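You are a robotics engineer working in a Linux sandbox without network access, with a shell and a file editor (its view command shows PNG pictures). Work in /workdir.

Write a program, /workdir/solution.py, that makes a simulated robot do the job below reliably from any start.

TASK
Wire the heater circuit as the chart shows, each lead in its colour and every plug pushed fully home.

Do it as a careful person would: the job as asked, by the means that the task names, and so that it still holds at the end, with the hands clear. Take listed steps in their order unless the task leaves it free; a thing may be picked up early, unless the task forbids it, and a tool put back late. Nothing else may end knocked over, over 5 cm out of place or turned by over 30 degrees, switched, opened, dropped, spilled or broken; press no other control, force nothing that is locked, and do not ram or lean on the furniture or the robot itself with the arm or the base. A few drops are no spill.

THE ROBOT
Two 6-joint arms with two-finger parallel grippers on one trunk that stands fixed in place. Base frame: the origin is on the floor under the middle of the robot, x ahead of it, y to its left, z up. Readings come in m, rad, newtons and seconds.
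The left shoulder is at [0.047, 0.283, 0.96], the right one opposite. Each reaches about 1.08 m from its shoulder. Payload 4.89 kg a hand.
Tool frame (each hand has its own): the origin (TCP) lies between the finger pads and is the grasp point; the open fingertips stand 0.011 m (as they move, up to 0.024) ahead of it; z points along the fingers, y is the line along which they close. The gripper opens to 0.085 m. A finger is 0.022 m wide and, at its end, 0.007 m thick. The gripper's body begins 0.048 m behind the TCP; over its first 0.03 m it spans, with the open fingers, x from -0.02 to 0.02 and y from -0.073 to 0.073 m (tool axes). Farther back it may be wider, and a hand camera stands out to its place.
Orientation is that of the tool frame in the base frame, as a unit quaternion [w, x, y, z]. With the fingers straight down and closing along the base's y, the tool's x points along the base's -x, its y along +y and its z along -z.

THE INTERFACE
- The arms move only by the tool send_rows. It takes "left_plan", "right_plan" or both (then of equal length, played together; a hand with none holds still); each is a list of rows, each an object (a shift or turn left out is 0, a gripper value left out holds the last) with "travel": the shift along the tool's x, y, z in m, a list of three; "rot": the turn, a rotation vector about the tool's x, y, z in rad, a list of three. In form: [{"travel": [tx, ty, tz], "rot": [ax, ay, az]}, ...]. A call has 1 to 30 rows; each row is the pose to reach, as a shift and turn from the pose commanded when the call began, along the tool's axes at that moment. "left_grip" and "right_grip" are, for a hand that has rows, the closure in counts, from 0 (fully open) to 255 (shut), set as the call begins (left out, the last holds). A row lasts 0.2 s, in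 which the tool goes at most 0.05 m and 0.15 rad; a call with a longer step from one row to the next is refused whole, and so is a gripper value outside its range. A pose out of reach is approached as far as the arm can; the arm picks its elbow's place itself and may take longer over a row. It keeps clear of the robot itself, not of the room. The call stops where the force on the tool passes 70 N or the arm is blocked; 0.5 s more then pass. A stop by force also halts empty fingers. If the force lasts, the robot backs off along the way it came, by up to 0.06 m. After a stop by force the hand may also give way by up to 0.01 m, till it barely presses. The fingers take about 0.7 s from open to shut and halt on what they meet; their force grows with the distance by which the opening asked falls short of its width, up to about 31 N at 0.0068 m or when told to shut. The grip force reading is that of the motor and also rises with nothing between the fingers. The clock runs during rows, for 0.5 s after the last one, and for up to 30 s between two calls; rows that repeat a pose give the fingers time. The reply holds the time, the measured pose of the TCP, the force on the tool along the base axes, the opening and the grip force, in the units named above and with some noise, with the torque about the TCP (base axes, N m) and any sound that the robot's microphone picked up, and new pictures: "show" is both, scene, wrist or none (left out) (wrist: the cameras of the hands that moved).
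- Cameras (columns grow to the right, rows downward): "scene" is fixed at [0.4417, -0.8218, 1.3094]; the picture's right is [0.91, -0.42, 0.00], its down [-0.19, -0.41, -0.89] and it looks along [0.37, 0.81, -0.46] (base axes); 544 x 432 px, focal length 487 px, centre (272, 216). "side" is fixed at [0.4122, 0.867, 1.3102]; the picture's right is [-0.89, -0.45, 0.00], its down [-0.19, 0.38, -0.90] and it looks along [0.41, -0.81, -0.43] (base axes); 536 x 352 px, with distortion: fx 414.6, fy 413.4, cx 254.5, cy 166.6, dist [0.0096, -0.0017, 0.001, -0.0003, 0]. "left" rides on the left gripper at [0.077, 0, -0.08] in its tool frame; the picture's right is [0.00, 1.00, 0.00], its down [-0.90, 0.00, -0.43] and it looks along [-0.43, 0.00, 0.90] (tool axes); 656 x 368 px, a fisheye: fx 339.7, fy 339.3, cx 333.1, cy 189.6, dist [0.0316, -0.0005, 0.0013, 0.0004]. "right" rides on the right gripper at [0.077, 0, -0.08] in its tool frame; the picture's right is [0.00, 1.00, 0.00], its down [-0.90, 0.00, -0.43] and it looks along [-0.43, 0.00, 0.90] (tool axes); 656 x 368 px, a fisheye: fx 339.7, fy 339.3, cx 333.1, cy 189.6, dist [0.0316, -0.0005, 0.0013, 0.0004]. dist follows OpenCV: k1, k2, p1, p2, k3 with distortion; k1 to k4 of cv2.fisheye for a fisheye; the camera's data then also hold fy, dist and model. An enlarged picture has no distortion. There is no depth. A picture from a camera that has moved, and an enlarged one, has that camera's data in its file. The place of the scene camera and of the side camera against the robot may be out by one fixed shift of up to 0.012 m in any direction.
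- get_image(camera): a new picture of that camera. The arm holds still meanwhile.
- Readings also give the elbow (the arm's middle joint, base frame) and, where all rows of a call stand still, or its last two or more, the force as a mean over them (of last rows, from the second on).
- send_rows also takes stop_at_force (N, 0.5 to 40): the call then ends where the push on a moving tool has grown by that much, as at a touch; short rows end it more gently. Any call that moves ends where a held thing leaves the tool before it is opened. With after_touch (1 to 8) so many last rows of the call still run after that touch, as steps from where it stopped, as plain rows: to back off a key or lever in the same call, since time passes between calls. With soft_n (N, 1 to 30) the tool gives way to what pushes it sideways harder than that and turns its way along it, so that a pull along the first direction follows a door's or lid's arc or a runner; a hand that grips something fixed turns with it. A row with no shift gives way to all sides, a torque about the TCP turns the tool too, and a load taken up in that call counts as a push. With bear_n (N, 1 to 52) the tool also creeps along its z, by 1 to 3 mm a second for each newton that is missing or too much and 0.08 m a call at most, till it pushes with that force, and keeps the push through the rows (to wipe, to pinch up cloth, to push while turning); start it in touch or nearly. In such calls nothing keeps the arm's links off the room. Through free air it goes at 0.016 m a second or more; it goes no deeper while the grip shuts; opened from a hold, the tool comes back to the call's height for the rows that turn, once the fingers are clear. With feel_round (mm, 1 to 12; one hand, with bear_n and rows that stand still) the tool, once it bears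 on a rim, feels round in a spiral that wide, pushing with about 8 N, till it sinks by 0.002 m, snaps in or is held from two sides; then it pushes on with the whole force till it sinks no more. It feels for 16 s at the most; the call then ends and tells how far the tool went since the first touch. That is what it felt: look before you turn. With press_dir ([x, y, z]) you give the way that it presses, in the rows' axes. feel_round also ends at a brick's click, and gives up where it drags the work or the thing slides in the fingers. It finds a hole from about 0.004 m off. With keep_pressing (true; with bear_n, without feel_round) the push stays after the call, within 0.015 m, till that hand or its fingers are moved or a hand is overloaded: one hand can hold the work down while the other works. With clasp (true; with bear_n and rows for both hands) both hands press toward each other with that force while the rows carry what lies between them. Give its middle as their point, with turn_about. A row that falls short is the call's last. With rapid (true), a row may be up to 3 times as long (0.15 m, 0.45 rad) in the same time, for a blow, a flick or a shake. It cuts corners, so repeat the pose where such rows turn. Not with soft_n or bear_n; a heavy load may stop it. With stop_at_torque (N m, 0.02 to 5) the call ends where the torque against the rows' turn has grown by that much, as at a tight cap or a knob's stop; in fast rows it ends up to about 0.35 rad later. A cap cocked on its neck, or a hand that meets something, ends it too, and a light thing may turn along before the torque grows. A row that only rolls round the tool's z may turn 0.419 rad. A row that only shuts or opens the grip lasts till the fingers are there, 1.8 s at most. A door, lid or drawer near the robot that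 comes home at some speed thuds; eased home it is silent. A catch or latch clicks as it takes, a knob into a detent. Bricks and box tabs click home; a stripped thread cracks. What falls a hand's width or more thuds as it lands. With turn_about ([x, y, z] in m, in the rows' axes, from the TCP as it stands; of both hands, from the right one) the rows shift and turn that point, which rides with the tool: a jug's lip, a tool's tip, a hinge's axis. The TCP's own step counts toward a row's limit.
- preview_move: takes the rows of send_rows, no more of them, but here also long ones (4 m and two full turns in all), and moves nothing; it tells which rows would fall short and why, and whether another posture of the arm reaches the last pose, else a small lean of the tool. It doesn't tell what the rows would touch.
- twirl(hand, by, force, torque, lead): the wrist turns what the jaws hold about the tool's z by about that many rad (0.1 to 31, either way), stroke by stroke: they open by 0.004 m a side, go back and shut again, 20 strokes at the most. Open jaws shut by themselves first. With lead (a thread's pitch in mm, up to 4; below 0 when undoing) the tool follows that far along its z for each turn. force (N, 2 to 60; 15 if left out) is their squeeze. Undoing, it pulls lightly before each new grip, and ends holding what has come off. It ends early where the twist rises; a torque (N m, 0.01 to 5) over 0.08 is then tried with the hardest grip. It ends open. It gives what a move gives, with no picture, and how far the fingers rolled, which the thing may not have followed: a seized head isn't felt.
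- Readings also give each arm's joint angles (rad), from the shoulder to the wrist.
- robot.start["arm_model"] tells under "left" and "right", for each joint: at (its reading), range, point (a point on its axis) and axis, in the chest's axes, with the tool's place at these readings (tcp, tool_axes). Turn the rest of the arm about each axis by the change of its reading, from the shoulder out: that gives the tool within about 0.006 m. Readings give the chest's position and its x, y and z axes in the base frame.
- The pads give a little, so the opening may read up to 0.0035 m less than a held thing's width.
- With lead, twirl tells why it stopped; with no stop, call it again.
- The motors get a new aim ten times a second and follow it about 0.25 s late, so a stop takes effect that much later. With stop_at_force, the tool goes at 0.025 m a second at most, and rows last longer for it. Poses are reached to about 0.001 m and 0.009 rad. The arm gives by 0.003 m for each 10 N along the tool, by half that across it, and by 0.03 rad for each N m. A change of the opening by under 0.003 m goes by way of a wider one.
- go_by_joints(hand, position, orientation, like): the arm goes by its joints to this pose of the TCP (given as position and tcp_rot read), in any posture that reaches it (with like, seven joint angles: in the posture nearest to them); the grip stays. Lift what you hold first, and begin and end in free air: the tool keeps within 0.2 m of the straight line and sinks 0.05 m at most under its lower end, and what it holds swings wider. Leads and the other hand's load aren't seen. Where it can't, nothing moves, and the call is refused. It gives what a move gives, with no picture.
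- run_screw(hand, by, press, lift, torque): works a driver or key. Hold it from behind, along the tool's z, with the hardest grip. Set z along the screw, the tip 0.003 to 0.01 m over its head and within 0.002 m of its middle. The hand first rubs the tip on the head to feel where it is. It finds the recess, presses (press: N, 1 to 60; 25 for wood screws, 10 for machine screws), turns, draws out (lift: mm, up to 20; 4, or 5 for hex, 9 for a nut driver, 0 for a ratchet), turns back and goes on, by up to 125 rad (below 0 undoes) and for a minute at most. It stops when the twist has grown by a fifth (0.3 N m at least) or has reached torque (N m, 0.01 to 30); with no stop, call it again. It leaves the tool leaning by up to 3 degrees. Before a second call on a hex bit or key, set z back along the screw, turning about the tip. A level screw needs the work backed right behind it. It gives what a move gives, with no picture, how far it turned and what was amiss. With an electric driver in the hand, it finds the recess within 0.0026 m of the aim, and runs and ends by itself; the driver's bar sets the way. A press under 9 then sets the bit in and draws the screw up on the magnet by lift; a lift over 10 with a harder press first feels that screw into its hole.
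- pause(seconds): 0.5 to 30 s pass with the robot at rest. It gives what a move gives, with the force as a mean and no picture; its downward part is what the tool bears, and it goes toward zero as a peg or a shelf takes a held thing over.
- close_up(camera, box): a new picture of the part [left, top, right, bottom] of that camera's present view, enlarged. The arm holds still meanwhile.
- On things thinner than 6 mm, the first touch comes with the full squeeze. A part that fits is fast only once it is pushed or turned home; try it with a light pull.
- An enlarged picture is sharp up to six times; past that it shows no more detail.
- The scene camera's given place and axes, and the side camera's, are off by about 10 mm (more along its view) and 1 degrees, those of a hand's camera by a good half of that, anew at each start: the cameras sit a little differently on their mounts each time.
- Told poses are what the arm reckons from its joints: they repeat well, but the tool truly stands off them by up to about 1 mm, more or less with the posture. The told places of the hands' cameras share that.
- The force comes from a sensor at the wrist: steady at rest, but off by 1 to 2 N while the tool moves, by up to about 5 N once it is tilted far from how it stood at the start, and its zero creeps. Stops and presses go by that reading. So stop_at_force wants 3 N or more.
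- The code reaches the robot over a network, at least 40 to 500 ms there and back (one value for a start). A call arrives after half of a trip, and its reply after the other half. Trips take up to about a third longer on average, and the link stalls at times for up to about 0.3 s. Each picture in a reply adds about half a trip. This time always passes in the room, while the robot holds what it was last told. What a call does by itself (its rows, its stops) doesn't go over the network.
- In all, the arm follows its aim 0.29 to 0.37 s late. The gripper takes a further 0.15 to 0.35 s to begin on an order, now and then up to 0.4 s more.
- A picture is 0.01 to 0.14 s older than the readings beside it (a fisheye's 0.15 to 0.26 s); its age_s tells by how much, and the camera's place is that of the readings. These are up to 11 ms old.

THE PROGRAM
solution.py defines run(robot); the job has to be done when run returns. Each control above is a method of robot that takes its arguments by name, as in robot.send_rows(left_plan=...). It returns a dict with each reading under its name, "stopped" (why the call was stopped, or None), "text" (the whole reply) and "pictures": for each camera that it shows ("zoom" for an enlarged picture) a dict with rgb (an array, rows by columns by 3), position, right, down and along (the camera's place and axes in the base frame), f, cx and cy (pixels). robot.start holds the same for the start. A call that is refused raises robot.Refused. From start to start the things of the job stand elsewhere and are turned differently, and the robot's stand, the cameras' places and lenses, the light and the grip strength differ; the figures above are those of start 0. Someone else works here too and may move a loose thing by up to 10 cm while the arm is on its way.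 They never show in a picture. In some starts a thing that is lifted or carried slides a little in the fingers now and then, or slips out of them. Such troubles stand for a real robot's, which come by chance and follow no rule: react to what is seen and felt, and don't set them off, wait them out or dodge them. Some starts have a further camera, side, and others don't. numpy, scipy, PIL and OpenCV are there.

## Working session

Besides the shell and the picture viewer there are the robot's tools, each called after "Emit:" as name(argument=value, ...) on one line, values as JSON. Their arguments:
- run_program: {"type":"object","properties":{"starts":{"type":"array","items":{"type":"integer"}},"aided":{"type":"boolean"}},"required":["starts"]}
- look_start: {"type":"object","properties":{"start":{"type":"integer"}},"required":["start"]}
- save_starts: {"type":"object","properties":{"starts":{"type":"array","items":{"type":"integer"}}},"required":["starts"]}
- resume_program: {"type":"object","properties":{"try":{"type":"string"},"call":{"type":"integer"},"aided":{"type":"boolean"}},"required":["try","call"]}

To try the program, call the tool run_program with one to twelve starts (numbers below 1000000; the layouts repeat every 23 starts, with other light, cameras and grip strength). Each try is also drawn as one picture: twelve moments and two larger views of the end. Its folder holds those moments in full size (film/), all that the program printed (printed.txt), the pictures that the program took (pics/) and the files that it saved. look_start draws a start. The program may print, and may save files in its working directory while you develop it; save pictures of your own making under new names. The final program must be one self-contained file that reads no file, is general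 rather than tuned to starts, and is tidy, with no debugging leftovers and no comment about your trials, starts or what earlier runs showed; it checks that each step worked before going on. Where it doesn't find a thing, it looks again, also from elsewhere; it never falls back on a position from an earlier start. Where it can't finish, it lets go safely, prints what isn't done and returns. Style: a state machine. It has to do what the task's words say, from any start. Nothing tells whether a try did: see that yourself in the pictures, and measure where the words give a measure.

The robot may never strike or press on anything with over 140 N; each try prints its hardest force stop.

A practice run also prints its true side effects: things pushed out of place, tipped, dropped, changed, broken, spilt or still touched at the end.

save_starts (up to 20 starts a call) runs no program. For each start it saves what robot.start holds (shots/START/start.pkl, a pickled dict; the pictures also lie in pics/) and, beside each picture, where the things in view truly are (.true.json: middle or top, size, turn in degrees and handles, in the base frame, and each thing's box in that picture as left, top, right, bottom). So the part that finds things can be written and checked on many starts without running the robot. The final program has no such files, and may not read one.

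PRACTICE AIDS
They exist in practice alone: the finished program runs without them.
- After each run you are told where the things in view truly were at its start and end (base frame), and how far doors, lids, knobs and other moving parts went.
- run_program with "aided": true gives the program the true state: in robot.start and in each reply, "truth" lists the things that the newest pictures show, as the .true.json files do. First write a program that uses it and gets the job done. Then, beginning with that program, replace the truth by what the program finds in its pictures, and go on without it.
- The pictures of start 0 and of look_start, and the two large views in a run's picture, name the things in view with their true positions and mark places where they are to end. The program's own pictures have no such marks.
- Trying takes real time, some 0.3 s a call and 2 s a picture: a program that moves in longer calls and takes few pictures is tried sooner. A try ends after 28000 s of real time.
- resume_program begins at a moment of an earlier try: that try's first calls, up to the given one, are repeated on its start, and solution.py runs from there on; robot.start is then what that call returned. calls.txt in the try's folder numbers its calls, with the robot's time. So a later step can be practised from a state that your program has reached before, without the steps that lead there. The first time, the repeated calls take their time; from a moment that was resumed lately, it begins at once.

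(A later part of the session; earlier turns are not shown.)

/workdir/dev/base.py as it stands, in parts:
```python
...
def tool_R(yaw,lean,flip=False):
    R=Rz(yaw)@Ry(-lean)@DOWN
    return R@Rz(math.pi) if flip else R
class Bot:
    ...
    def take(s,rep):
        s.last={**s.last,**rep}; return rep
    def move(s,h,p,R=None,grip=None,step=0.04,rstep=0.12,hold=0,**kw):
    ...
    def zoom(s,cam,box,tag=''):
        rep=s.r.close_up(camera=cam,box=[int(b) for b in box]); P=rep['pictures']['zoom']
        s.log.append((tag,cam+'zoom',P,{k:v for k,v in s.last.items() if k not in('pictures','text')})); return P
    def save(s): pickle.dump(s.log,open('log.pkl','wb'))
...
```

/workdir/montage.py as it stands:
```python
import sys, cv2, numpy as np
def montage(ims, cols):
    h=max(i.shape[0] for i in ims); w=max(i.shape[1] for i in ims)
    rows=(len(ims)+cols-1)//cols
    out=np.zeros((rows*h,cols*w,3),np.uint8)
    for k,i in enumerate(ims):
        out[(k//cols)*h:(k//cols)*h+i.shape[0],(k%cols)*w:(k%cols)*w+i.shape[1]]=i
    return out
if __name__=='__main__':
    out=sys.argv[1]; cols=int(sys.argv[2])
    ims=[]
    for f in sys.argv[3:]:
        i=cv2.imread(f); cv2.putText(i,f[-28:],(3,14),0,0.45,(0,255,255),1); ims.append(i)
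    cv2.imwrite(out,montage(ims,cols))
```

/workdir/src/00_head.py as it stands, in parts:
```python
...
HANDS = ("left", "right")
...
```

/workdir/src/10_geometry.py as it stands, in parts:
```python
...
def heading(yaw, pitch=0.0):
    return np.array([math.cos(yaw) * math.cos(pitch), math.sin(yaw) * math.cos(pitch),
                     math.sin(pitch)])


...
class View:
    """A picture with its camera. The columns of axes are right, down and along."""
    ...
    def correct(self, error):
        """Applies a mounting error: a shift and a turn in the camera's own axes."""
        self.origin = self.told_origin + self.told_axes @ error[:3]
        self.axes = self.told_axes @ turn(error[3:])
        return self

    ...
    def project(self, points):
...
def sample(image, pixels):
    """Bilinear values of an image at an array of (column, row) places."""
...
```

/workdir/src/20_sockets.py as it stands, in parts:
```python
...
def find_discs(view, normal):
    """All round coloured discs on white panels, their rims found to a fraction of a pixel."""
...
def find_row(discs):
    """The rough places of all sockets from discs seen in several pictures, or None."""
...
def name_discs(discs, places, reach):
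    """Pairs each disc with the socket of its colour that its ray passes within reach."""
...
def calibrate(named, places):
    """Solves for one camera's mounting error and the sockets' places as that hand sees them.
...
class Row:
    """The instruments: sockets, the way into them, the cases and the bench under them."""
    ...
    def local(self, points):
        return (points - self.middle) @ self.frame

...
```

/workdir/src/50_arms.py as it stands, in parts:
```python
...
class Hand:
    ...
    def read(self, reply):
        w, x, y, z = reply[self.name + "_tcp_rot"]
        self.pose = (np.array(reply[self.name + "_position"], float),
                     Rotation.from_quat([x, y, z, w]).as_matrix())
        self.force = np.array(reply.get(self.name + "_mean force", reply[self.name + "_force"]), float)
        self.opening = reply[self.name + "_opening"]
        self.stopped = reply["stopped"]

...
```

Emit:
run_program(starts=[1,2,3,4,7,8,10,13,14,16,19,21])

```text
start 1: the program ran to its end; ended at 59 s after 41 calls; force stops 0; side effects: none; picture: runs/009_start1/film.png
truly, at the start (base frame, m): red lead middle [0.746, 0.455, 0.743]; red plug middle [0.843, 0.488, 0.746], turned -103.0 degrees; red plug middle [0.818, 0.381, 0.746], turned -103.0 degrees; red lead middle [0.765, 0.196, 0.743]; red plug middle [0.862, 0.233, 0.746], turned -102.0 degrees; red plug middle [0.84, 0.125, 0.746], turned -102.0 degrees; black lead middle [0.698, -0.039, 0.743]; black plug middle [0.814, 0.074, 0.746], turned -91.0 degrees; black plug middle [0.778, -0.173, 0.746], turned -99.0 degrees; yellow lead middle [0.735, -0.379, 0.743]; yellow plug middle [0.811, -0.309, 0.746], turned -80.0 degrees; yellow plug middle [0.831, -0.418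, 0.746], turned -80.0 degrees; blue lead middle [0.695, -0.086, 0.744]; blue plug middle [0.763, -0.015, 0.746], turned -76.0 degrees; blue plug middle [0.795, -0.103, 0.746], turned -69.0 degrees
truly, at the end (base frame, m): red lead middle [0.746, 0.455, 0.743]; red plug middle [0.843, 0.488, 0.746], turned -103.0 degrees; red plug middle [0.818, 0.381, 0.746], turned -103.0 degrees; red lead middle [0.765, 0.196, 0.743]; red plug middle [0.862, 0.233, 0.746], turned -102.0 degrees; red plug middle [0.84, 0.125, 0.746], turned -102.0 degrees; black lead middle [0.698, -0.039, 0.743]; black plug middle [0.814, 0.074, 0.746], turned -91.0 degrees; black plug middle [0.778, -0.173, 0.746], turned -99.0 degrees; yellow lead middle [0.735, -0.379, 0.743]; yellow plug middle [0.811, -0.309, 0.746], turned -80.0 degrees; yellow plug middle [0.831, -0.418, 0.746], turned -80.0 degrees; blue lead middle [0.695, -0.086, 0.744]; blue plug middle [0.763, -0.015, 0.746], turned -76.0 degrees; blue plug middle [0.795, -0.103, 0.746], turned -69.0 degrees
row [[884, 263, 790], [884, 107, 790], [879, -59, 790], [884, -223, 790]]
right 73 [  3.    0.4   0.2  -4.5 -16.6   6. ] 0.05 [889.9 -61.  784.9]
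left 66 [ -2.9  -2.8  17.2 -16.6  -2.6  -0.4] 0.05 [890.3 145.5 785.3]

start 2: the program ran to its end; ended at 57 s after 41 calls; force stops 0; side effects: none; picture: runs/009_start2/film.png
truly, at the start (base frame, m): red lead middle [0.771, 0.439, 0.743]; red plug middle [0.875, 0.437, 0.746], turned -123.0 degrees; red plug middle [0.815, 0.345, 0.746], turned -123.0 degrees; red lead middle [0.695, 0.059, 0.743]; red plug middle [0.741, 0.147, 0.746], turned -60.0 degrees; red plug middle [0.801, 0.057, 0.746], turned -62.0 degrees; black lead middle [0.68, 0.007, 0.743]; black plug middle [0.797, 0.103, 0.746], turned -99.0 degrees; black plug middle [0.764, -0.124, 0.746], turned -101.0 degrees; yellow lead middle [0.628, -0.292, 0.743]; yellow plug middle [0.705, -0.229, 0.746], turned -84.0 degrees; yellow plug middle [0.724, -0.322, 0.746], turned -76.0 degrees; blue lead middle [0.72, -0.219, 0.743]; blue plug middle [0.805, -0.163, 0.746], turned -88.0 degrees; blue plug middle [0.81, -0.273, 0.746], turned -89.0 degrees
truly, at the end (base frame, m): red lead middle [0.771, 0.439, 0.743]; red plug middle [0.875, 0.437, 0.746], turned -123.0 degrees; red plug middle [0.815, 0.345, 0.746], turned -123.0 degrees; red lead middle [0.695, 0.059, 0.743]; red plug middle [0.741, 0.147, 0.746], turned -60.0 degrees; red plug middle [0.801, 0.057, 0.746], turned -62.0 degrees; black lead middle [0.68, 0.007, 0.743]; black plug middle [0.797, 0.103, 0.746], turned -99.0 degrees; black plug middle [0.764, -0.124, 0.746], turned -101.0 degrees; yellow lead middle [0.628, -0.292, 0.743]; yellow plug middle [0.705, -0.229, 0.746], turned -84.0 degrees; yellow plug middle [0.724, -0.322, 0.746], turned -76.0 degrees; blue lead middle [0.72, -0.219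, 0.743]; blue plug middle [0.805, -0.163, 0.746], turned -88.0 degrees; blue plug middle [0.81, -0.273, 0.746], turned -89.0 degrees
row [[841, 206, 782], [843, 49, 782], [840, -114, 782], [844, -280, 782]]
right 71 [ 0.3  0.9 -6.1  5.6  5.2  4.2] 0.1 [ 838.2 -110.5  784.6]
left 66 [-0.3  2.  -0.8  0.   4.7 10.3] 0.07 [841.6  93.4 785.5]

start 3: the program ran to its end; ended at 55 s after 41 calls; force stops 0; side effects: none; picture: runs/009_start3/film.png
truly, at the start (base frame, m): red lead middle [0.647, 0.215, 0.742]; red plug middle [0.715, 0.292, 0.746], turned -74.0 degrees; red plug middle [0.746, 0.186, 0.746], turned -74.0 degrees; red lead middle [0.745, 0.198, 0.743]; red plug middle [0.825, 0.263, 0.746], turned -83.0 degrees; red plug middle [0.838, 0.153, 0.746], turned -83.0 degrees; black lead middle [0.645, -0.129, 0.738]; black plug middle [0.727, 0.0, 0.746], turned -82.0 degrees; black plug middle [0.761, -0.227, 0.746], turned -81.0 degrees; yellow lead middle [0.836, -0.442, 0.743]; yellow plug middle [0.895, -0.358, 0.746], turned -67.0 degrees; yellow plug middle [0.938, -0.459, 0.746], turned -67.0 degrees; blue lead middle [0.759, -0.165, 0.746]; blue plug middle [0.852, -0.133, 0.746], turned -99.0 degrees; blue plug middle [0.835, -0.241, 0.746], turned -99.0 degrees
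truly, at the end (base frame, m): red lead middle [0.647, 0.215, 0.742]; red plug middle [0.715, 0.292, 0.746], turned -74.0 degrees; red plug middle [0.746, 0.186, 0.746], turned -74.0 degrees; red lead middle [0.745, 0.198, 0.743]; red plug middle [0.825, 0.263, 0.746], turned -83.0 degrees; red plug middle [0.838, 0.153, 0.746], turned -83.0 degrees; black lead middle [0.645, -0.129, 0.738]; black plug middle [0.727, 0.0, 0.746], turned -82.0 degrees; black plug middle [0.761, -0.227, 0.746], turned -81.0 degrees; yellow lead middle [0.836, -0.442, 0.743]; yellow plug middle [0.895, -0.358, 0.746], turned -67.0 degrees; yellow plug middle [0.938, -0.459, 0.746], turned -67.0 degrees; blue lead middle [0.759, -0.165, 0.746]; blue plug middle [0.852, -0.133, 0.746], turned -99.0 degrees; blue plug middle [0.835, -0.241, 0.746], turned -99.0 degrees
row [[894, 213, 781], [894, 58, 781], [901, -113, 781], [895, -276, 781]]
right 68 [ 1.1  0.4 -1.3  8.9  8.6  1.2] 0.11 [ 890.9 -111.   785.4]
left 64 [-0.8 -1.2 -0.4 -4.6 -8.3  0.7] 0.06 [889.3  94.7 785.4]

start 4: the program ran to its end; ended at 61 s after 41 calls; force stops 0; side effects: none; picture: runs/009_start4/film.png
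truly, at the start (base frame, m): red lead middle [0.773, 0.439, 0.743]; red plug middle [0.871, 0.471, 0.746], turned -104.0 degrees; red plug middle [0.844, 0.365, 0.746], turned -104.0 degrees; red lead middle [0.728, 0.117, 0.743]; red plug middle [0.778, 0.207, 0.746], turned -61.0 degrees; red plug middle [0.832, 0.112, 0.746], turned -61.0 degrees; black lead middle [0.644, -0.081, 0.739]; black plug middle [0.707, 0.057, 0.746], turned -71.0 degrees; black plug middle [0.776, -0.16, 0.746], turned -72.0 degrees; yellow lead middle [0.825, -0.315, 0.743]; yellow plug middle [0.928, -0.31, 0.746], turned -119.0 degrees; yellow plug middle [0.875, -0.406, 0.746], turned -119.0 degrees; blue lead middle [0.672, -0.138, 0.743]; blue plug middle [0.768, -0.101, 0.746], turned -100.0 degrees; blue plug middle [0.748, -0.209, 0.746], turned -101.0 degrees
truly, at the end (base frame, m): red lead middle [0.773, 0.439, 0.743]; red plug middle [0.871, 0.471, 0.746], turned -104.0 degrees; red plug middle [0.844, 0.365, 0.746], turned -104.0 degrees; red lead middle [0.728, 0.117, 0.743]; red plug middle [0.778, 0.207, 0.746], turned -61.0 degrees; red plug middle [0.832, 0.112, 0.746], turned -61.0 degrees; black lead middle [0.644, -0.081, 0.739]; black plug middle [0.707, 0.057, 0.746], turned -71.0 degrees; black plug middle [0.776, -0.16, 0.746], turned -72.0 degrees; yellow lead middle [0.825, -0.315, 0.743]; yellow plug middle [0.928, -0.31, 0.746], turned -119.0 degrees; yellow plug middle [0.875, -0.406, 0.746], turned -119.0 degrees; blue lead middle [0.672, -0.138, 0.743]; blue plug middle [0.768, -0.101, 0.746], turned -100.0 degrees; blue plug middle [0.748, -0.209, 0.746], turned -101.0 degrees
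row [[890, 256, 784], [891, 102, 784], [892, -63, 784], [894, -227, 784]]
right 71 [ 3.  -2.1 -5.1  1.6 -0.6  8.4] 0.07 [889.3 -59.5 785.1]
left 67 [ 1.8  0.2 -5.3  2.   1.7  6.9] 0.07 [890.3 143.1 785.4]

start 7: the program ran to its end; ended at 68 s after 41 calls; force stops 0; side effects: none; picture: runs/009_start7/film.png
truly, at the start (base frame, m): red lead middle [0.625, 0.446, 0.743]; red plug middle [0.715, 0.495, 0.746], turned -94.0 degrees; red plug middle [0.708, 0.385, 0.746], turned -94.0 degrees; red lead middle [0.647, 0.278, 0.743]; red plug middle [0.74, 0.321, 0.746], turned -97.0 degrees; red plug middle [0.727, 0.212, 0.746], turned -97.0 degrees; black lead middle [0.691, -0.02, 0.742]; black plug middle [0.817, 0.069, 0.746], turned -103.0 degrees; black plug middle [0.764, -0.155, 0.746], turned -103.0 degrees; yellow lead middle [0.755, -0.378, 0.743]; yellow plug middle [0.802, -0.286, 0.746], turned -59.0 degrees; yellow plug middle [0.859, -0.381, 0.746], turned -59.0 degrees; blue lead middle [0.618, -0.046, 0.743]; blue plug middle [0.717, -0.02, 0.746], turned -107.0 degrees; blue plug middle [0.686, -0.122, 0.746], turned -105.0 degrees
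truly, at the end (base frame, m): red lead middle [0.625, 0.446, 0.743]; red plug middle [0.715, 0.495, 0.746], turned -94.0 degrees; red plug middle [0.708, 0.385, 0.746], turned -94.0 degrees; red lead middle [0.647, 0.278, 0.743]; red plug middle [0.74, 0.321, 0.746], turned -97.0 degrees; red plug middle [0.727, 0.212, 0.746], turned -97.0 degrees; black lead middle [0.691, -0.02, 0.742]; black plug middle [0.817, 0.069, 0.746], turned -103.0 degrees; black plug middle [0.764, -0.155, 0.746], turned -103.0 degrees; yellow lead middle [0.755, -0.378, 0.743]; yellow plug middle [0.802, -0.286, 0.746], turned -59.0 degrees; yellow plug middle [0.859, -0.381, 0.746], turned -59.0 degrees; blue lead middle [0.618, -0.046, 0.743]; blue plug middle [0.717, -0.02, 0.746], turned -107.0 degrees; blue plug middle [0.686, -0.122, 0.746], turned -105.0 degrees
row [[844, 253, 783], [844, 98, 783], [842, -68, 783], [837, -230, 783]]
right 72 [  0.5   0.5  -5.5 -10.3   1.  -13.3] 0.05 [840.  -61.9 785. ]
left 67 [ 6.9 -0.8  3.1  2.4 -5.7 -1.7] 0.05 [841.  145.7 785.6]

start 8: the program ran to its end; ended at 62 s after 41 calls; force stops 0; side effects: none; picture: runs/009_start8/film.png
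truly, at the start (base frame, m): red lead middle [0.568, 0.391, 0.738]; red plug middle [0.639, 0.465, 0.746], turned -77.0 degrees; red plug middle [0.665, 0.358, 0.746], turned -77.0 degrees; red lead middle [0.712, 0.258, 0.743]; red plug middle [0.785, 0.331, 0.746], turned -77.0 degrees; red plug middle [0.809, 0.224, 0.746], turned -77.0 degrees; black lead middle [0.639, -0.115, 0.742]; black plug middle [0.668, 0.035, 0.746], turned -59.0 degrees; black plug middle [0.786, -0.162, 0.746], turned -59.0 degrees; yellow lead middle [0.641, -0.268, 0.743]; yellow plug middle [0.744, -0.277, 0.746], turned -127.0 degrees; yellow plug middle [0.678, -0.365, 0.746], turned -127.0 degrees; blue lead middle [0.635, -0.16, 0.744]; blue plug middle [0.72, -0.102, 0.746], turned -86.0 degrees; blue plug middle [0.725, -0.212, 0.746], turned -88.0 degrees
truly, at the end (base frame, m): red lead middle [0.568, 0.391, 0.738]; red plug middle [0.639, 0.465, 0.746], turned -77.0 degrees; red plug middle [0.665, 0.358, 0.746], turned -77.0 degrees; red lead middle [0.712, 0.258, 0.743]; red plug middle [0.785, 0.331, 0.746], turned -77.0 degrees; red plug middle [0.809, 0.224, 0.746], turned -77.0 degrees; black lead middle [0.639, -0.115, 0.742]; black plug middle [0.668, 0.035, 0.746], turned -59.0 degrees; black plug middle [0.786, -0.162, 0.746], turned -59.0 degrees; yellow lead middle [0.641, -0.268, 0.743]; yellow plug middle [0.744, -0.277, 0.746], turned -127.0 degrees; yellow plug middle [0.678, -0.365, 0.746], turned -127.0 degrees; blue lead middle [0.635, -0.16, 0.744]; blue plug middle [0.72, -0.102, 0.746], turned -86.0 degrees; blue plug middle [0.725, -0.212, 0.746], turned -88.0 degrees
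row [[850, 257, 780], [851, 100, 780], [837, -65, 780], [838, -229, 780]]
right 71 [  4.4   2.9 -12.5   0.1  -4.6   3.5] 0.08 [839.2 -59.4 785.8]
left 67 [ 0.6 -4.1 -7.3  7.2  1.3  7.1] 0.06 [840.1 142.9 784.6]

start 10: the program ran to its end; ended at 60 s after 41 calls; force stops 0; side effects: none; picture: runs/009_start10/film.png
truly, at the start (base frame, m): red lead middle [0.76, 0.369, 0.743]; red plug middle [0.836, 0.438, 0.746], turned -80.0 degrees; red plug middle [0.855, 0.33, 0.746], turned -80.0 degrees; red lead middle [0.597, 0.109, 0.742]; red plug middle [0.693, 0.147, 0.746], turned -101.0 degrees; red plug middle [0.672, 0.039, 0.746], turned -101.0 degrees; black lead middle [0.688, 0.028, 0.742]; black plug middle [0.785, 0.159, 0.746], turned -86.0 degrees; black plug middle [0.801, -0.07, 0.746], turned -86.0 degrees; yellow lead middle [0.779, -0.457, 0.743]; yellow plug middle [0.849, -0.381, 0.746], turned -75.0 degrees; yellow plug middle [0.878, -0.487, 0.746], turned -75.0 degrees; blue lead middle [0.653, -0.211, 0.743]; blue plug middle [0.739, -0.156, 0.746], turned -90.0 degrees; blue plug middle [0.74, -0.266, 0.746], turned -90.0 degrees
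truly, at the end (base frame, m): red lead middle [0.76, 0.369, 0.743]; red plug middle [0.836, 0.438, 0.746], turned -80.0 degrees; red plug middle [0.855, 0.33, 0.746], turned -80.0 degrees; red lead middle [0.597, 0.109, 0.742]; red plug middle [0.693, 0.147, 0.746], turned -101.0 degrees; red plug middle [0.672, 0.039, 0.746], turned -101.0 degrees; black lead middle [0.688, 0.028, 0.742]; black plug middle [0.785, 0.159, 0.746], turned -86.0 degrees; black plug middle [0.801, -0.07, 0.746], turned -86.0 degrees; yellow lead middle [0.779, -0.457, 0.743]; yellow plug middle [0.849, -0.381, 0.746], turned -75.0 degrees; yellow plug middle [0.878, -0.487, 0.746], turned -75.0 degrees; blue lead middle [0.653, -0.211, 0.743]; blue plug middle [0.739, -0.156, 0.746], turned -90.0 degrees; blue plug middle [0.74, -0.266, 0.746], turned -90.0 degrees
row [[845, 207, 787], [842, 51, 787], [831, -113, 787], [838, -276, 787]]
right 70 [-1.6  2.  -7.2 -5.1 -4.2 12.3] 0.11 [ 839.  -110.9  784.2]
left 66 [  0.5   0.8   0.   15.2   3.5 -11.3] 0.1 [841.3  94.8 785.3]

start 13: the program ran to its end; ended at 63 s after 41 calls; force stops 0; side effects: none; picture: runs/009_start13/film.png
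truly, at the start (base frame, m): red lead middle [0.785, 0.348, 0.743]; red plug middle [0.865, 0.414, 0.746], turned -82.0 degrees; red plug middle [0.879, 0.305, 0.746], turned -82.0 degrees; red lead middle [0.716, 0.121, 0.743]; red plug middle [0.748, 0.219, 0.746], turned -50.0 degrees; red plug middle [0.818, 0.134, 0.746], turned -50.0 degrees; black lead middle [0.685, -0.078, 0.742]; black plug middle [0.746, 0.06, 0.746], turned -71.0 degrees; black plug middle [0.819, -0.158, 0.746], turned -71.0 degrees; yellow lead middle [0.818, -0.479, 0.743]; yellow plug middle [0.904, -0.422, 0.746], turned -88.0 degrees; yellow plug middle [0.907, -0.532, 0.746], turned -88.0 degrees; blue lead middle [0.667, -0.274, 0.743]; blue plug middle [0.728, -0.191, 0.746], turned -68.0 degrees; blue plug middle [0.769, -0.293, 0.746], turned -68.0 degrees
truly, at the end (base frame, m): red lead middle [0.785, 0.348, 0.743]; red plug middle [0.865, 0.414, 0.746], turned -82.0 degrees; red plug middle [0.879, 0.305, 0.746], turned -82.0 degrees; red lead middle [0.716, 0.121, 0.743]; red plug middle [0.748, 0.219, 0.746], turned -50.0 degrees; red plug middle [0.818, 0.134, 0.746], turned -50.0 degrees; black lead middle [0.685, -0.078, 0.742]; black plug middle [0.746, 0.06, 0.746], turned -71.0 degrees; black plug middle [0.819, -0.158, 0.746], turned -71.0 degrees; yellow lead middle [0.818, -0.479, 0.743]; yellow plug middle [0.904, -0.422, 0.746], turned -88.0 degrees; yellow plug middle [0.907, -0.532, 0.746], turned -88.0 degrees; blue lead middle [0.667, -0.274, 0.743]; blue plug middle [0.728, -0.191, 0.746], turned -68.0 degrees; blue plug middle [0.769, -0.293, 0.746], turned -68.0 degrees
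row [[892, 162, 787], [894, 8, 787], [895, -161, 787], [896, -326, 787]]
right 73 [ 1.1 -1.4  8.4  4.8  3.6  4. ] 0.06 [ 889.7 -161.5  785.1]
left 64 [  5.8   0.9  -3.1   5.  -12.2  14.4] 0.09 [890.9  45.3 784.9]

start 14: the program ran to its end; ended at 62 s after 41 calls; force stops 0; side effects: none; picture: runs/009_start14/film.png
truly, at the start (base frame, m): red lead middle [0.717, 0.4, 0.743]; red plug middle [0.82, 0.408, 0.746], turned -118.0 degrees; red plug middle [0.769, 0.31, 0.746], turned -118.0 degrees; red lead middle [0.643, 0.19, 0.743]; red plug middle [0.723, 0.255, 0.746], turned -83.0 degrees; red plug middle [0.737, 0.146, 0.746], turned -83.0 degrees; black lead middle [0.689, -0.005, 0.742]; black plug middle [0.798, 0.103, 0.746], turned -94.0 degrees; black plug middle [0.781, -0.127, 0.746], turned -94.0 degrees; yellow lead middle [0.809, -0.378, 0.743]; yellow plug middle [0.911, -0.361, 0.746], turned -112.0 degrees; yellow plug middle [0.87, -0.463, 0.746], turned -112.0 degrees; blue lead middle [0.72, -0.288, 0.743]; blue plug middle [0.807, -0.233, 0.746], turned -90.0 degrees; blue plug middle [0.808, -0.344, 0.746], turned -90.0 degrees
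truly, at the end (base frame, m): red lead middle [0.717, 0.4, 0.743]; red plug middle [0.82, 0.408, 0.746], turned -118.0 degrees; red plug middle [0.769, 0.31, 0.746], turned -118.0 degrees; red lead middle [0.643, 0.19, 0.743]; red plug middle [0.723, 0.255, 0.746], turned -83.0 degrees; red plug middle [0.737, 0.146, 0.746], turned -83.0 degrees; black lead middle [0.689, -0.005, 0.742]; black plug middle [0.798, 0.103, 0.746], turned -94.0 degrees; black plug middle [0.781, -0.127, 0.746], turned -94.0 degrees; yellow lead middle [0.809, -0.378, 0.743]; yellow plug middle [0.911, -0.361, 0.746], turned -112.0 degrees; yellow plug middle [0.87, -0.463, 0.746], turned -112.0 degrees; blue lead middle [0.72, -0.288, 0.743]; blue plug middle [0.807, -0.233, 0.746], turned -90.0 degrees; blue plug middle [0.808, -0.344, 0.746], turned -90.0 degrees
row [[847, 208, 796], [848, 53, 796], [830, -116, 796], [849, -279, 796]]
right 65 [ -0.8   3.9 -12.1  11.6  -2.    7. ] 0.07 [ 840.4 -109.4  785.3]
left 65 [  1.2 -10.4   6.    4.9  -1.1   4.3] 0.06 [838.5  93.5 785. ]

start 16: the program ran to its end; ended at 54 s after 41 calls; force stops 0; side effects: none; picture: runs/009_start16/film.png
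truly, at the start (base frame, m): red lead middle [0.834, 0.349, 0.743]; red plug middle [0.925, 0.398, 0.746], turned -94.0 degrees; red plug middle [0.918, 0.288, 0.746], turned -94.0 degrees; red lead middle [0.713, 0.04, 0.743]; red plug middle [0.789, 0.109, 0.746], turned -80.0 degrees; red plug middle [0.808, 0.001, 0.746], turned -80.0 degrees; black lead middle [0.71, -0.15, 0.743]; black plug middle [0.819, -0.042, 0.746], turned -94.0 degrees; black plug middle [0.803, -0.272, 0.746], turned -94.0 degrees; yellow lead middle [0.745, -0.302, 0.743]; yellow plug middle [0.824, -0.239, 0.746], turned -85.0 degrees; yellow plug middle [0.839, -0.348, 0.746], turned -84.0 degrees; blue lead middle [0.673, -0.263, 0.745]; blue plug middle [0.758, -0.205, 0.746], turned -88.0 degrees; blue plug middle [0.762, -0.316, 0.746], turned -89.0 degrees
truly, at the end (base frame, m): red lead middle [0.834, 0.349, 0.743]; red plug middle [0.925, 0.398, 0.746], turned -94.0 degrees; red plug middle [0.918, 0.288, 0.746], turned -94.0 degrees; red lead middle [0.713, 0.04, 0.743]; red plug middle [0.789, 0.109, 0.746], turned -80.0 degrees; red plug middle [0.808, 0.001, 0.746], turned -80.0 degrees; black lead middle [0.71, -0.15, 0.743]; black plug middle [0.819, -0.042, 0.746], turned -94.0 degrees; black plug middle [0.803, -0.272, 0.746], turned -94.0 degrees; yellow lead middle [0.745, -0.302, 0.743]; yellow plug middle [0.824, -0.239, 0.746], turned -85.0 degrees; yellow plug middle [0.839, -0.348, 0.746], turned -84.0 degrees; blue lead middle [0.673, -0.263, 0.745]; blue plug middle [0.758, -0.205, 0.746], turned -88.0 degrees; blue plug middle [0.762, -0.316, 0.746], turned -89.0 degrees
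row [[884, 166, 787], [888, 13, 787], [890, -157, 787], [889, -323, 787]]
right 73 [ 0.6 -2.  13.7 -7.7 -4.  -0.2] 0.09 [ 890.  -161.   784.2]
left 65 [  0.5  -2.3   0.7 -12.3  -9.8   1.3] 0.12 [890.   45.4 785. ]

start 19: the program ran to its end; ended at 58 s after 41 calls; force stops 0; side effects: none; picture: runs/009_start19/film.png
truly, at the start (base frame, m): red lead middle [0.838, 0.402, 0.743]; red plug middle [0.941, 0.413, 0.746], turned -116.0 degrees; red plug middle [0.893, 0.314, 0.746], turned -116.0 degrees; red lead middle [0.765, 0.098, 0.743]; red plug middle [0.861, 0.135, 0.746], turned -101.0 degrees; red plug middle [0.84, 0.027, 0.746], turned -101.0 degrees; black lead middle [0.673, -0.15, 0.742]; black plug middle [0.787, -0.04, 0.746], turned -89.0 degrees; black plug middle [0.763, -0.262, 0.746], turned -88.0 degrees; yellow lead middle [0.764, -0.326, 0.744]; yellow plug middle [0.858, -0.274, 0.746], turned -97.0 degrees; yellow plug middle [0.844, -0.384, 0.746], turned -97.0 degrees; blue lead middle [0.695, -0.171, 0.743]; blue plug middle [0.798, -0.138, 0.746], turned -100.0 degrees; blue plug middle [0.763, -0.234, 0.746], turned -93.0 degrees
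truly, at the end (base frame, m): red lead middle [0.838, 0.402, 0.743]; red plug middle [0.941, 0.413, 0.746], turned -116.0 degrees; red plug middle [0.893, 0.314, 0.746], turned -116.0 degrees; red lead middle [0.765, 0.098, 0.743]; red plug middle [0.861, 0.135, 0.746], turned -101.0 degrees; red plug middle [0.84, 0.027, 0.746], turned -101.0 degrees; black lead middle [0.673, -0.15, 0.742]; black plug middle [0.787, -0.04, 0.746], turned -89.0 degrees; black plug middle [0.763, -0.262, 0.746], turned -88.0 degrees; yellow lead middle [0.764, -0.326, 0.744]; yellow plug middle [0.858, -0.274, 0.746], turned -97.0 degrees; yellow plug middle [0.844, -0.384, 0.746], turned -97.0 degrees; blue lead middle [0.695, -0.171, 0.743]; blue plug middle [0.798, -0.138, 0.746], turned -100.0 degrees; blue plug middle [0.763, -0.234, 0.746], turned -93.0 degrees
row [[889, 164, 785], [895, 9, 785], [900, -158, 785], [902, -325, 785]]
right 73 [-0.8 -8.4  5.  -2.8  8.3  3.8] 0.05 [ 891.  -160.1  785.1]
left 65 [-3.3 -0.  -1.1 -5.9  0.6  6.1] 0.09 [889.3  45.2 786. ]

start 21: the program ran to its end; ended at 54 s after 41 calls; force stops 0; side effects: none; picture: runs/009_start21/film.png
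truly, at the start (base frame, m): red lead middle [0.644, 0.333, 0.744]; red plug middle [0.741, 0.368, 0.746], turned -103.0 degrees; red plug middle [0.717, 0.261, 0.746], turned -103.0 degrees; red lead middle [0.616, 0.255, 0.743]; red plug middle [0.699, 0.317, 0.746], turned -86.0 degrees; red plug middle [0.706, 0.206, 0.746], turned -85.0 degrees; black lead middle [0.69, 0.101, 0.742]; black plug middle [0.783, 0.223, 0.746], turned -86.0 degrees; black plug middle [0.8, -0.006, 0.746], turned -86.0 degrees; yellow lead middle [0.618, -0.246, 0.743]; yellow plug middle [0.69, -0.171, 0.746], turned -75.0 degrees; yellow plug middle [0.717, -0.279, 0.746], turned -76.0 degrees; blue lead middle [0.677, -0.138, 0.743]; blue plug middle [0.739, -0.045, 0.746], turned -75.0 degrees; blue plug middle [0.768, -0.151, 0.746], turned -75.0 degrees
truly, at the end (base frame, m): red lead middle [0.644, 0.333, 0.744]; red plug middle [0.741, 0.368, 0.746], turned -103.0 degrees; red plug middle [0.717, 0.261, 0.746], turned -103.0 degrees; red lead middle [0.616, 0.255, 0.743]; red plug middle [0.699, 0.317, 0.746], turned -86.0 degrees; red plug middle [0.706, 0.206, 0.746], turned -85.0 degrees; black lead middle [0.69, 0.101, 0.742]; black plug middle [0.783, 0.223, 0.746], turned -86.0 degrees; black plug middle [0.8, -0.006, 0.746], turned -86.0 degrees; yellow lead middle [0.618, -0.246, 0.743]; yellow plug middle [0.69, -0.171, 0.746], turned -75.0 degrees; yellow plug middle [0.717, -0.279, 0.746], turned -76.0 degrees; blue lead middle [0.677, -0.138, 0.743]; blue plug middle [0.739, -0.045, 0.746], turned -75.0 degrees; blue plug middle [0.768, -0.151, 0.746], turned -75.0 degrees
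row [[840, 255, 788], [839, 99, 788], [833, -64, 788], [837, -223, 788]]
right 68 [-1.5  0.9 -6.  -3.  -5.5  6.8] 0.07 [841.  -59.6 785.8]
left 67 [ 4.3 -4.2  2.2 -3.7  3.7  2.2] 0.07 [838.7 145.2 784.8]
```

```bash
cd /workdir; cat > dev/lib.py <<'E'
import glob,pickle,json,re,os,sys,time
import numpy as np,cv2
sys.path.insert(0,'/workdir')
from montage import montage
np.set_printoptions(precision=4,suppress=True,linewidth=200)
for _f in sorted(glob.glob('/workdir/src/*.py')): exec(compile(open(_f).read(),_f,'exec'))
def mkview(d):
    v=View.__new__(View); v.__dict__.update(d); return v
def truth(start):
    T={}
    for f in glob.glob(f'/workdir/shots/{start%23}/pics/*.true.json'):
        for t in json.load(open(f))['things']:
            if 'plug' in t['name']: T[tuple(t['centre'])]=(t['name'].split()[0],np.array(t['centre']),math.radians(t['yaw']+90))
    return list(T.values())
def load(f):
    c=f+'.cache'
    L=pickle.load(open(f,'rb'))
    for k in ('survey','cal','fingers'): L[k]=[(e[0],mkview(e[1]),*e[2:]) for e in L[k]]
    if os.path.exists(c): L['err'],L['places']=pickle.load(open(c,'rb'))
    else:
        D={h:[d for hh,v,_ in L['survey'] if hh==h for d in find_discs(v,heading(0))] for h in HANDS}
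        pl=find_row(D['left']+D['right']); row=Row(pl); L['err']={}; L['places']={}
        for h in HANDS:
            E=[d for hh,v,_ in L['cal'] if hh==h for d in find_discs(v,row.inward)]
            L['err'][h],L['places'][h],_=calibrate(name_discs(D[h]+E,pl,0.025),pl)
        pickle.dump((L['err'],L['places']),open(c,'wb'))
    for k in ('survey','cal','fingers'):
        for e in L[k]: e[1].correct(L['err'][e[0]])
    L['start']=int(re.search(r'start(\d+)',f).group(1)); L['row']=Row((L['places']['left']+L['places']['right'])/2)
    return L
LOGS=sorted(glob.glob('/workdir/runs/00[89]*/log.pkl'))
E
cat > dev/t3.py <<'E'
exec(open('dev/lib.py').read())
for f in LOGS:
    L=load(f); r=L['row']
    print(L['start'],'mid',r.middle,'yaw %.2f'%math.degrees(r.yaw),'y',np.round(-np.diff(r.local(r.places)[:,1])*1000,1),'x',np.round(r.local(r.places)[:,0]*1000,1)[::2],'L-R',np.round((L['places']['left']-L['places']['right'])[[2,7]]*1000,1).ravel())
E
python3 dev/t3.py
```

```text
11 mid [0.8398 0.0155 0.7852] yaw -0.09 y [41.4 74.2 40.  85.1 40.1 40.1 39.9 84.1 40.1] x [ 0.4 -0.1  0.1  0.4 -0.4] L-R [ 1.8 -0.6  1.5  2.6 -0.8  0.7]
17 mid [ 0.8914 -0.0839  0.7842] yaw -0.19 y [37.8 80.7 40.1 85.1 40.1 40.  39.6 88.1 40.1] x [ 2.9 -1.8 -1.4 -0.9  1.8] L-R [ 2.4 -1.3  0.2  3.   0.7  0.2]
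1 mid [0.8896 0.0163 0.7856] yaw -0.15 y [38.7 75.3 40.  85.  40.  40.  39.6 83.2 39.9] x [-1.3  0.1  0.5  0.8 -1.2] L-R [0.5 1.5 0.2 0.7 2.  0.5]
10 mid [ 0.84  -0.034  0.785] yaw -0.14 y [40.8 73.9 40.1 85.3 40.  40.  39.7 83.  41.1] x [ 0.   0.2  0.3  0.3 -1.1] L-R [ 1.6 -0.4  1.2  2.3  1.1  1.3]
13 mid [ 0.8906 -0.0844  0.7849] yaw 0.07 y [38.8 76.1 40.1 85.  40.  40.  40.1 86.  40.3] x [ 0.1 -0.  -0.4 -0.4  0.4] L-R [ 0.8  1.  -0.3  1.9  1.9 -0.8]
14 mid [ 0.8391 -0.0342  0.7855] yaw 0.04 y [39.1 74.7 40.1 85.  40.  40.  40.2 81.8 43.6] x [-0.9  0.3  0.3  0.4 -2.3] L-R [-1.7 -2.7 -0.1 -1.1 -2.5 -0.6]
16 mid [ 0.8898 -0.0841  0.7848] yaw -0.04 y [39.  75.8 40.  84.9 39.9 40.  39.5 84.2 40.2] x [-0.6 -0.1  0.1  0.3 -0.5] L-R [ 0.2  1.9  0.2 -0.2  1.8  1.4]
19 mid [ 0.8906 -0.0845  0.7853] yaw 0.31 y [39.9 74.8 40.  85.  40.1 40.  40.  87.3 40.3] x [ 0.4  0.2 -0.4 -0.8  0.8] L-R [-1.5  0.2  1.  -0.9 -0.2  0.7]
2 mid [ 0.8402 -0.0351  0.7848] yaw 0.13 y [40.5 74.8 40.1 85.2 40.  39.9 39.8 85.6 41.1] x [ 0.4  0.1 -0.3 -0.4 -0. ] L-R [ 3.3 -1.7  0.9  3.8 -1.1  0.8]
21 mid [0.8396 0.0163 0.7857] yaw -0.05 y [38.6 74.5 40.1 85.1 39.9 40.1 40.  83.9 39.8] x [-1.1  0.4  0.3  0.4 -0.7] L-R [-2.7 -0.5 -1.4 -1.9 -0.8 -1.6]
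3 mid [ 0.891  -0.0346  0.7849] yaw 0.16 y [42.  74.5 40.3 85.1 40.  39.8 40.  87.8 39. ] x [ 2.  -0.1 -0.8 -1.   1.9] L-R [-2.5 -0.7  0.5 -0.5  0.7  0. ]
4 mid [0.8901 0.0154 0.7851] yaw 0.17 y [39.4 75.3 40.1 85.1 40.  40.  39.6 86.2 40.2] x [-0.2  0.2 -0.2 -0.2  0.3] L-R [ 1.  -3.   0.2  1.2 -1.6  0.8]
7 mid [0.8407 0.0154 0.7852] yaw 0.06 y [40.6 75.  40.1 85.  40.1 40.  39.7 86.1 40. ] x [ 0.5  0.  -0.2 -0.2  0.4] L-R [0.8 2.2 0.6 1.1 3.  0.8]
8 mid [0.84   0.0154 0.7849] yaw -0.03 y [42.  75.1 40.1 85.  40.2 40.  39.8 85.7 39.9] x [ 1.3 -0.5 -0.3 -0.2  0.4] L-R [ 1.  -2.9 -1.8  1.3 -3.  -1.8]
```

```bash
cd /workdir
cat > dev/t4.py <<'E'
exec(open('dev/lib.py').read())
ims=[]
for f in LOGS[:6]:
    L=load(f)
    for h,v,pose,w in L['fingers']:
        # mean told mount
        ms=[((e[1].told_origin-e[2][0])@e[2][1],e[2][1].T@e[1].told_axes) for e in L['survey']+L['cal'] if e[0]==h]
        A=Rotation.from_matrix([m[1] for m in ms]).mean().as_matrix(); p=np.mean([m[0] for m in ms],0)
        v.told_origin,v.told_axes=p,A; v.correct(L['err'][h])
        print(L['start'],h,v.origin*1000,np.degrees(Rotation.from_matrix(v.axes).as_rotvec()),np.std([m[0] for m in ms],0)*1000)
        out=[]
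        for s in (-1,1):
            y,z=np.meshgrid(s*0.046+np.arange(-0.010,0.010,0.000125),np.arange(0.016,-0.030,-0.000125))
            im=sample(v.rgb,v.project(np.stack([0.011+0*y,y,z],-1)))
            im=np.clip(im.astype(float)*1.6,0,255).astype(np.uint8)[...,::-1].copy()
            im[40,::4]=(0,0,255); im[::4,80-s*28]=(0,0,255)
            out.append(im)
        ims.append(np.hstack(out))
cv2.imwrite('view/a.png',montage(ims,6))
E
python3 dev/t4.py
```

```text
11 right [ 77.0546   2.4092 -74.177 ] [-19.9654 -20.5394  88.267 ] [0.2513 0.3137 0.2357]
11 left [ 72.1126   0.8681 -83.3716] [-19.9649 -20.7014  88.5902] [0.3541 0.3037 0.2916]
17 right [ 83.9478  -1.319  -86.5288] [-20.362  -19.8096  87.5022] [0.2675 0.3577 0.2369]
17 left [ 75.9645  -8.6103 -76.3139] [-19.2823 -20.1465  88.3272] [0.2737 0.523  0.4281]
1 right [ 76.2006   2.197  -80.3253] [-19.507  -20.816   88.8913] [0.2262 0.228  0.1989]
1 left [ 71.7503  -2.0177 -63.3173] [-20.5867 -20.8356  88.2621] [0.3328 0.1826 0.2338]
10 right [ 78.889   -2.1986 -87.9538] [-20.2778 -20.3709  89.0537] [0.2853 0.2613 0.2881]
10 left [ 74.9127   0.5155 -80.087 ] [-19.4017 -19.2515  87.81  ] [0.2851 0.4545 0.2411]
13 right [ 74.566    0.1577 -72.1693] [-19.9225 -19.5455  88.5569] [0.3283 0.1758 0.2379]
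13 left [ 76.7236   6.5679 -83.0921] [-19.4067 -20.1899  89.3376] [0.3615 0.3008 0.269 ]
14 right [ 78.1056   0.1715 -92.7342] [-19.4171 -19.5278  88.8154] [0.3721 0.3066 0.2713]
14 left [ 84.5882   0.4431 -70.6574] [-19.7443 -19.8077  88.5876] [0.3846 0.3943 0.2941]
```

View /workdir/view/a.png

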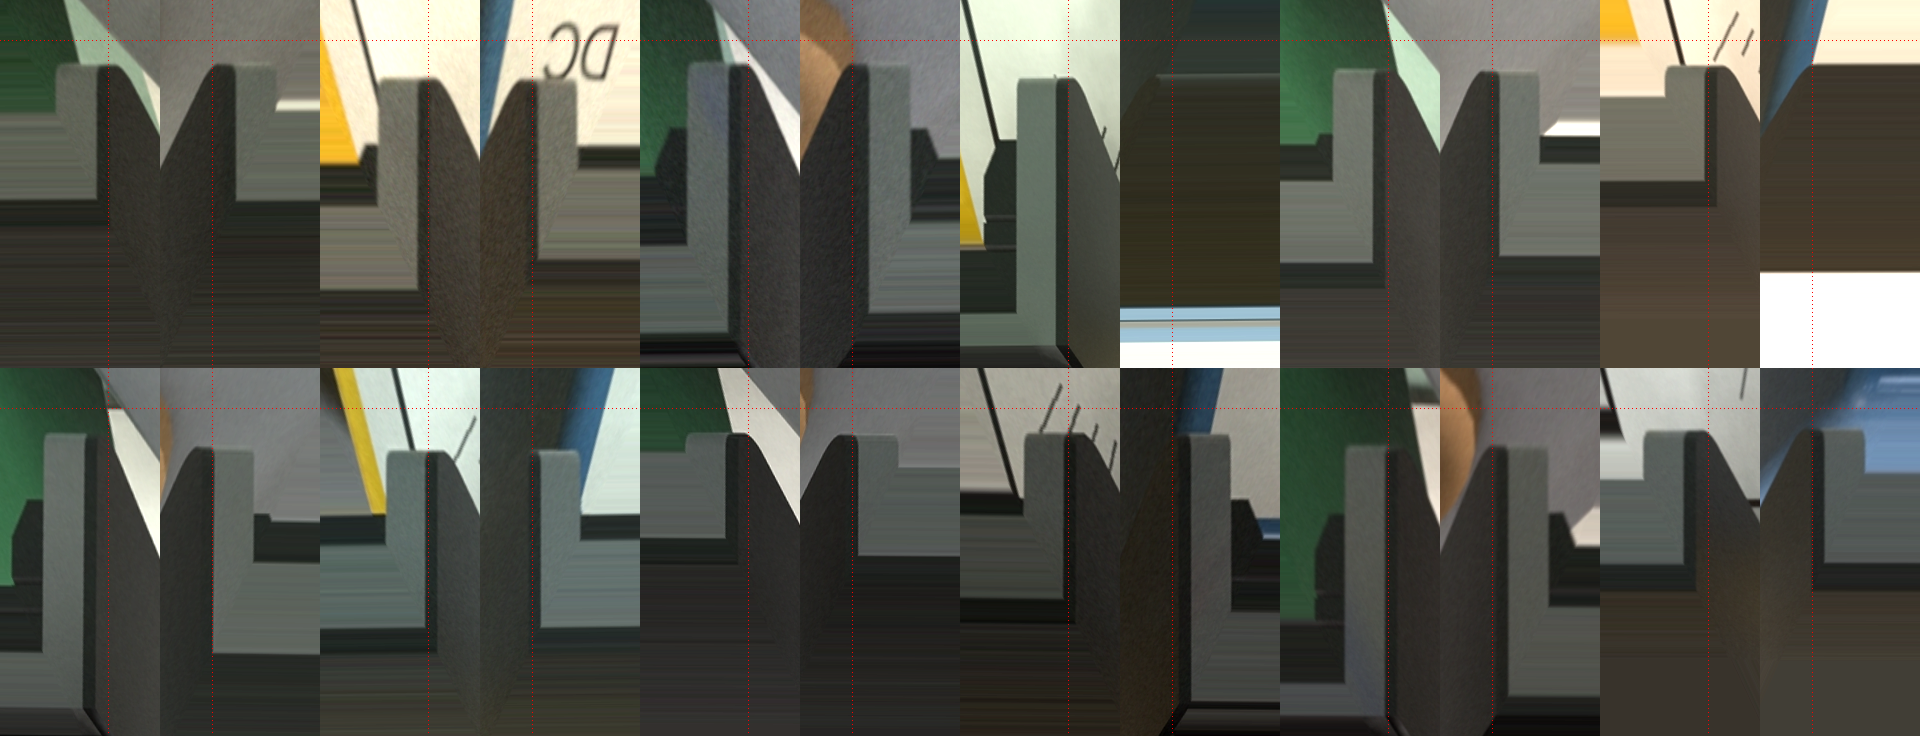

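```bash
cd /workdir; cat runs/004_start2/calls.txt | sed -n 10,16p; cat > dev/e6.py <<'E'
def run(robot):
    b=Bot(robot); h='left'
    R=tool_R(0,0.17)
    cur=[np.array([0.7844,0.168,0.8052])]
    def to(p,n=3,hold=2,**kw):
        t=R.T@(np.array(p)-cur[0])
        rep=b.take(robot.send_rows(left_plan=[{'travel':(t*(k+1)/n).tolist()} for k in range(n)]+[{'travel':t.tolist()}]*hold,**kw))
        cur[0]=np.array(rep['left_position']) if rep['stopped'] else np.array(p,float)
        return rep
    def say(tag):
        L=b.last; print(tag,L['time'],L['left_position'],L.get('left_mean force'),L['left_force'],L['stopped'])
    c=np.array([0.8064,0.1702,0.8055])
    for dy,dz in ((0,0),(.001,0),(.002,0),(.003,0),(0,.001),(0,.002),(0,.003),(0,-.002),(-.002,0),(0,-.003)):
        to(c+[-0.004,dy,dz]); 
        to(c+[0.005,dy,dz],n=6); say((dy,dz))
        if dy==.003 or dz==.003: b.zoom(h,[273,220,393,340])
        to(c+[-0.004,dy,dz])
    b.zoom(h,[273,220,393,340])
    to(c+[-0.004,0,0]); to(c+[0.005,0,0],n=6); say('in')
    to(c+[0.022,0,0],n=8); say('home')
    to(c+[0.0165,0,0],n=2); say('rest')
    to(c+[0.0165,0,0],n=1,left_grip=185)
    to(c+[0.01,0,0.06]); 
    for lean,grip in ((0,175),(0,255),(0.17,175),(0.35,175),(0,0)):
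        R=tool_R(0,lean)
        b.move(h,[0.70,0.46,0.80],R,grip=grip); b.move(h,[0.70,0.46,0.772],R,hold=2)
        cur[0]=b.pose(h)[0]
        to([0.70,0.46,0.745],n=27,hold=0,stop_at_force=4); say(('touch',lean,grip,b.last['left_opening']))
        to(cur[0]+[0,0,0.0],n=1); say('  then')
        to(cur[0]+[0,0,0.03])
    b.save()
E
cat dev/base.py dev/e6.py > solution.py
```

```text
10 9.6 s get_image
11 9.8 s get_image
12 11.6 s send_rows
13 13.0 s send_rows
14 13.1 s close_up
15 13.3 s get_image
16 15.1 s send_rows
```

Emit:
resume_program(try="004_start2", call=13)

```text
start 2: the program ran to its end; ended at 133 s after 64 calls; force stops 0; side effects: none; picture: runs/010_start2/film.png
truly, at the start (base frame, m): red lead middle [0.771, 0.439, 0.743]; red plug middle [0.875, 0.437, 0.746], turned -123.0 degrees; red plug middle [0.815, 0.345, 0.746], turned -123.0 degrees; red lead middle [0.695, 0.059, 0.743]; red plug middle [0.741, 0.147, 0.746], turned -60.0 degrees; red plug middle [0.801, 0.057, 0.746], turned -62.0 degrees; black lead middle [0.68, 0.007, 0.743]; black plug middle [0.797, 0.103, 0.746], turned -99.0 degrees; black plug middle [0.764, -0.124, 0.746], turned -101.0 degrees; yellow lead middle [0.628, -0.292, 0.743]; yellow plug middle [0.705, -0.229, 0.746], turned -84.0 degrees; yellow plug middle [0.724, -0.322, 0.746], turned -76.0 degrees; blue lead middle [0.72, -0.219, 0.743]; blue plug middle [0.805, -0.163, 0.746], turned -88.0 degrees; blue plug middle [0.81, -0.273, 0.746], turned -89.0 degrees
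truly, at the end (base frame, m): red lead middle [0.738, 0.239, 0.757]; red plug middle [0.795, 0.355, 0.746], turned -51.0 degrees; red plug middle [0.83, 0.17, 0.785], turned -90.0 degrees; red lead middle [0.695, 0.059, 0.743]; red plug middle [0.741, 0.147, 0.746], turned -60.0 degrees; red plug middle [0.801, 0.057, 0.746], turned -62.0 degrees; black lead middle [0.68, 0.007, 0.743]; black plug middle [0.797, 0.103, 0.746], turned -99.0 degrees; black plug middle [0.764, -0.124, 0.746], turned -101.0 degrees; yellow lead middle [0.628, -0.292, 0.743]; yellow plug middle [0.705, -0.229, 0.746], turned -84.0 degrees; yellow plug middle [0.724, -0.322, 0.746], turned -76.0 degrees; blue lead middle [0.72, -0.219, 0.743]; blue plug middle [0.805, -0.163, 0.746], turned -88.0 degrees; blue plug middle [0.81, -0.273, 0.746], turned -89.0 degrees
, 2.5] None
(0.003, 0) 35.2 [0.8056, 0.1731, 0.8053] [-18.36, 1.37, 2.45] [-18.7, 1.5, 2.5] None
(0, 0.001) 41.2 [0.8107, 0.1699, 0.8057] [-2.58, -1.86, -2.22] [-2.8, -1.9, -2.3] None
(0, 0.002) 47.2 [0.81, 0.1701, 0.8057] [-3.07, -1.9, -3.45] [-3.1, -1.8, -3.3] None
(0, 0.003) 53.1 [0.8103, 0.17, 0.8061] [-3.08, -2.04, -4.11] [-3.0, -2.3, -4.0] None
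(0, -0.002) 59.2 [0.8107, 0.17, 0.8053] [-3.62, -1.4, 3.63] [-3.7, -1.3, 3.5] None
(-0.002, 0) 65.2 [0.8106, 0.1695, 0.8054] [-3.0, 2.62, 0.19] [-3.3, 2.4, 0.4] None
(0, -0.003) 71.1 [0.8059, 0.1703, 0.803] [-18.37, 1.62, 2.56] [-18.5, 1.6, 2.5] None
in 77.2 [0.8104, 0.1701, 0.8056] [-2.64, -1.87, 0.02] [-2.8, -1.9, 0.0] None
home 80.0 [0.823, 0.1699, 0.8058] [-16.81, -0.71, 2.36] [-17.5, -0.6, 2.5] None
rest 81.6 [0.8228, 0.17, 0.8056] [-3.12, -2.18, -0.14] [-2.8, -1.9, -0.2] None
('touch', 0, 175, 0.0264) 91.8 [0.6998, 0.4599, 0.764] [0.29, 0.17, 0.0] [0.1, 0.1, 0.8] stopped in row 12 (left hand): the force on the tool changed by as much as was asked; the commanded pose now lies on the row's line, as far along as the tool got
  then 93.2 [0.6998, 0.4599, 0.764] [-0.35, 0.29, 0.39] [-0.3, 0.2, 0.6] None
('touch', 0, 255, 0.0) 101.0 [0.6998, 0.4596, 0.7641] [0.18, 0.37, -0.21] [0.2, 0.3, 0.7] stopped in row 12 (left hand): the force on the tool changed by as much as was asked; the commanded pose now lies on the row's line, as far along as the tool got
  then 102.4 [0.6998, 0.4596, 0.7641] [-0.04, -0.02, 0.15] [-0.1, 0.1, 0.0] None
('touch', 0.17, 175, 0.0267) 110.0 [0.6996, 0.4599, 0.7655] [-0.02, 0.41, -0.15] [0.3, 0.5, 0.7] stopped in row 10 (left hand): the force on the tool changed by as much as was asked; the commanded pose now lies on the row's line, as far along as the tool got
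  then 111.4 [0.6996, 0.4599, 0.7655] [0.12, 0.47, 0.23] [0.1, 0.4, 0.3] None
('touch', 0.35, 175, 0.0267) 118.1 [0.7007, 0.4602, 0.7663] [-0.2, 0.61, -0.05] [-0.5, 0.7, 1.0] stopped in row 9 (left hand): the force on the tool changed by as much as was asked; the commanded pose now lies on the row's line, as far along as the tool got
  then 119.5 [0.7007, 0.4602, 0.7663] [-0.69, 0.77, 0.62] [-0.8, 0.6, 0.5] None
('touch', 0, 0, 0.0852) 129.5 [0.7, 0.46, 0.751] [0.17, 0.17, -0.25] [-0.3, 0.2, 1.5] stopped in row 24 (left hand): the force on the tool changed by as much as was asked; the commanded pose now lies on the row's line, as far along as the tool got
  then 130.9 [0.7, 0.46, 0.7511] [-0.16, 0.33, 0.51] [-0.1, 0.5, 0.3] None
```

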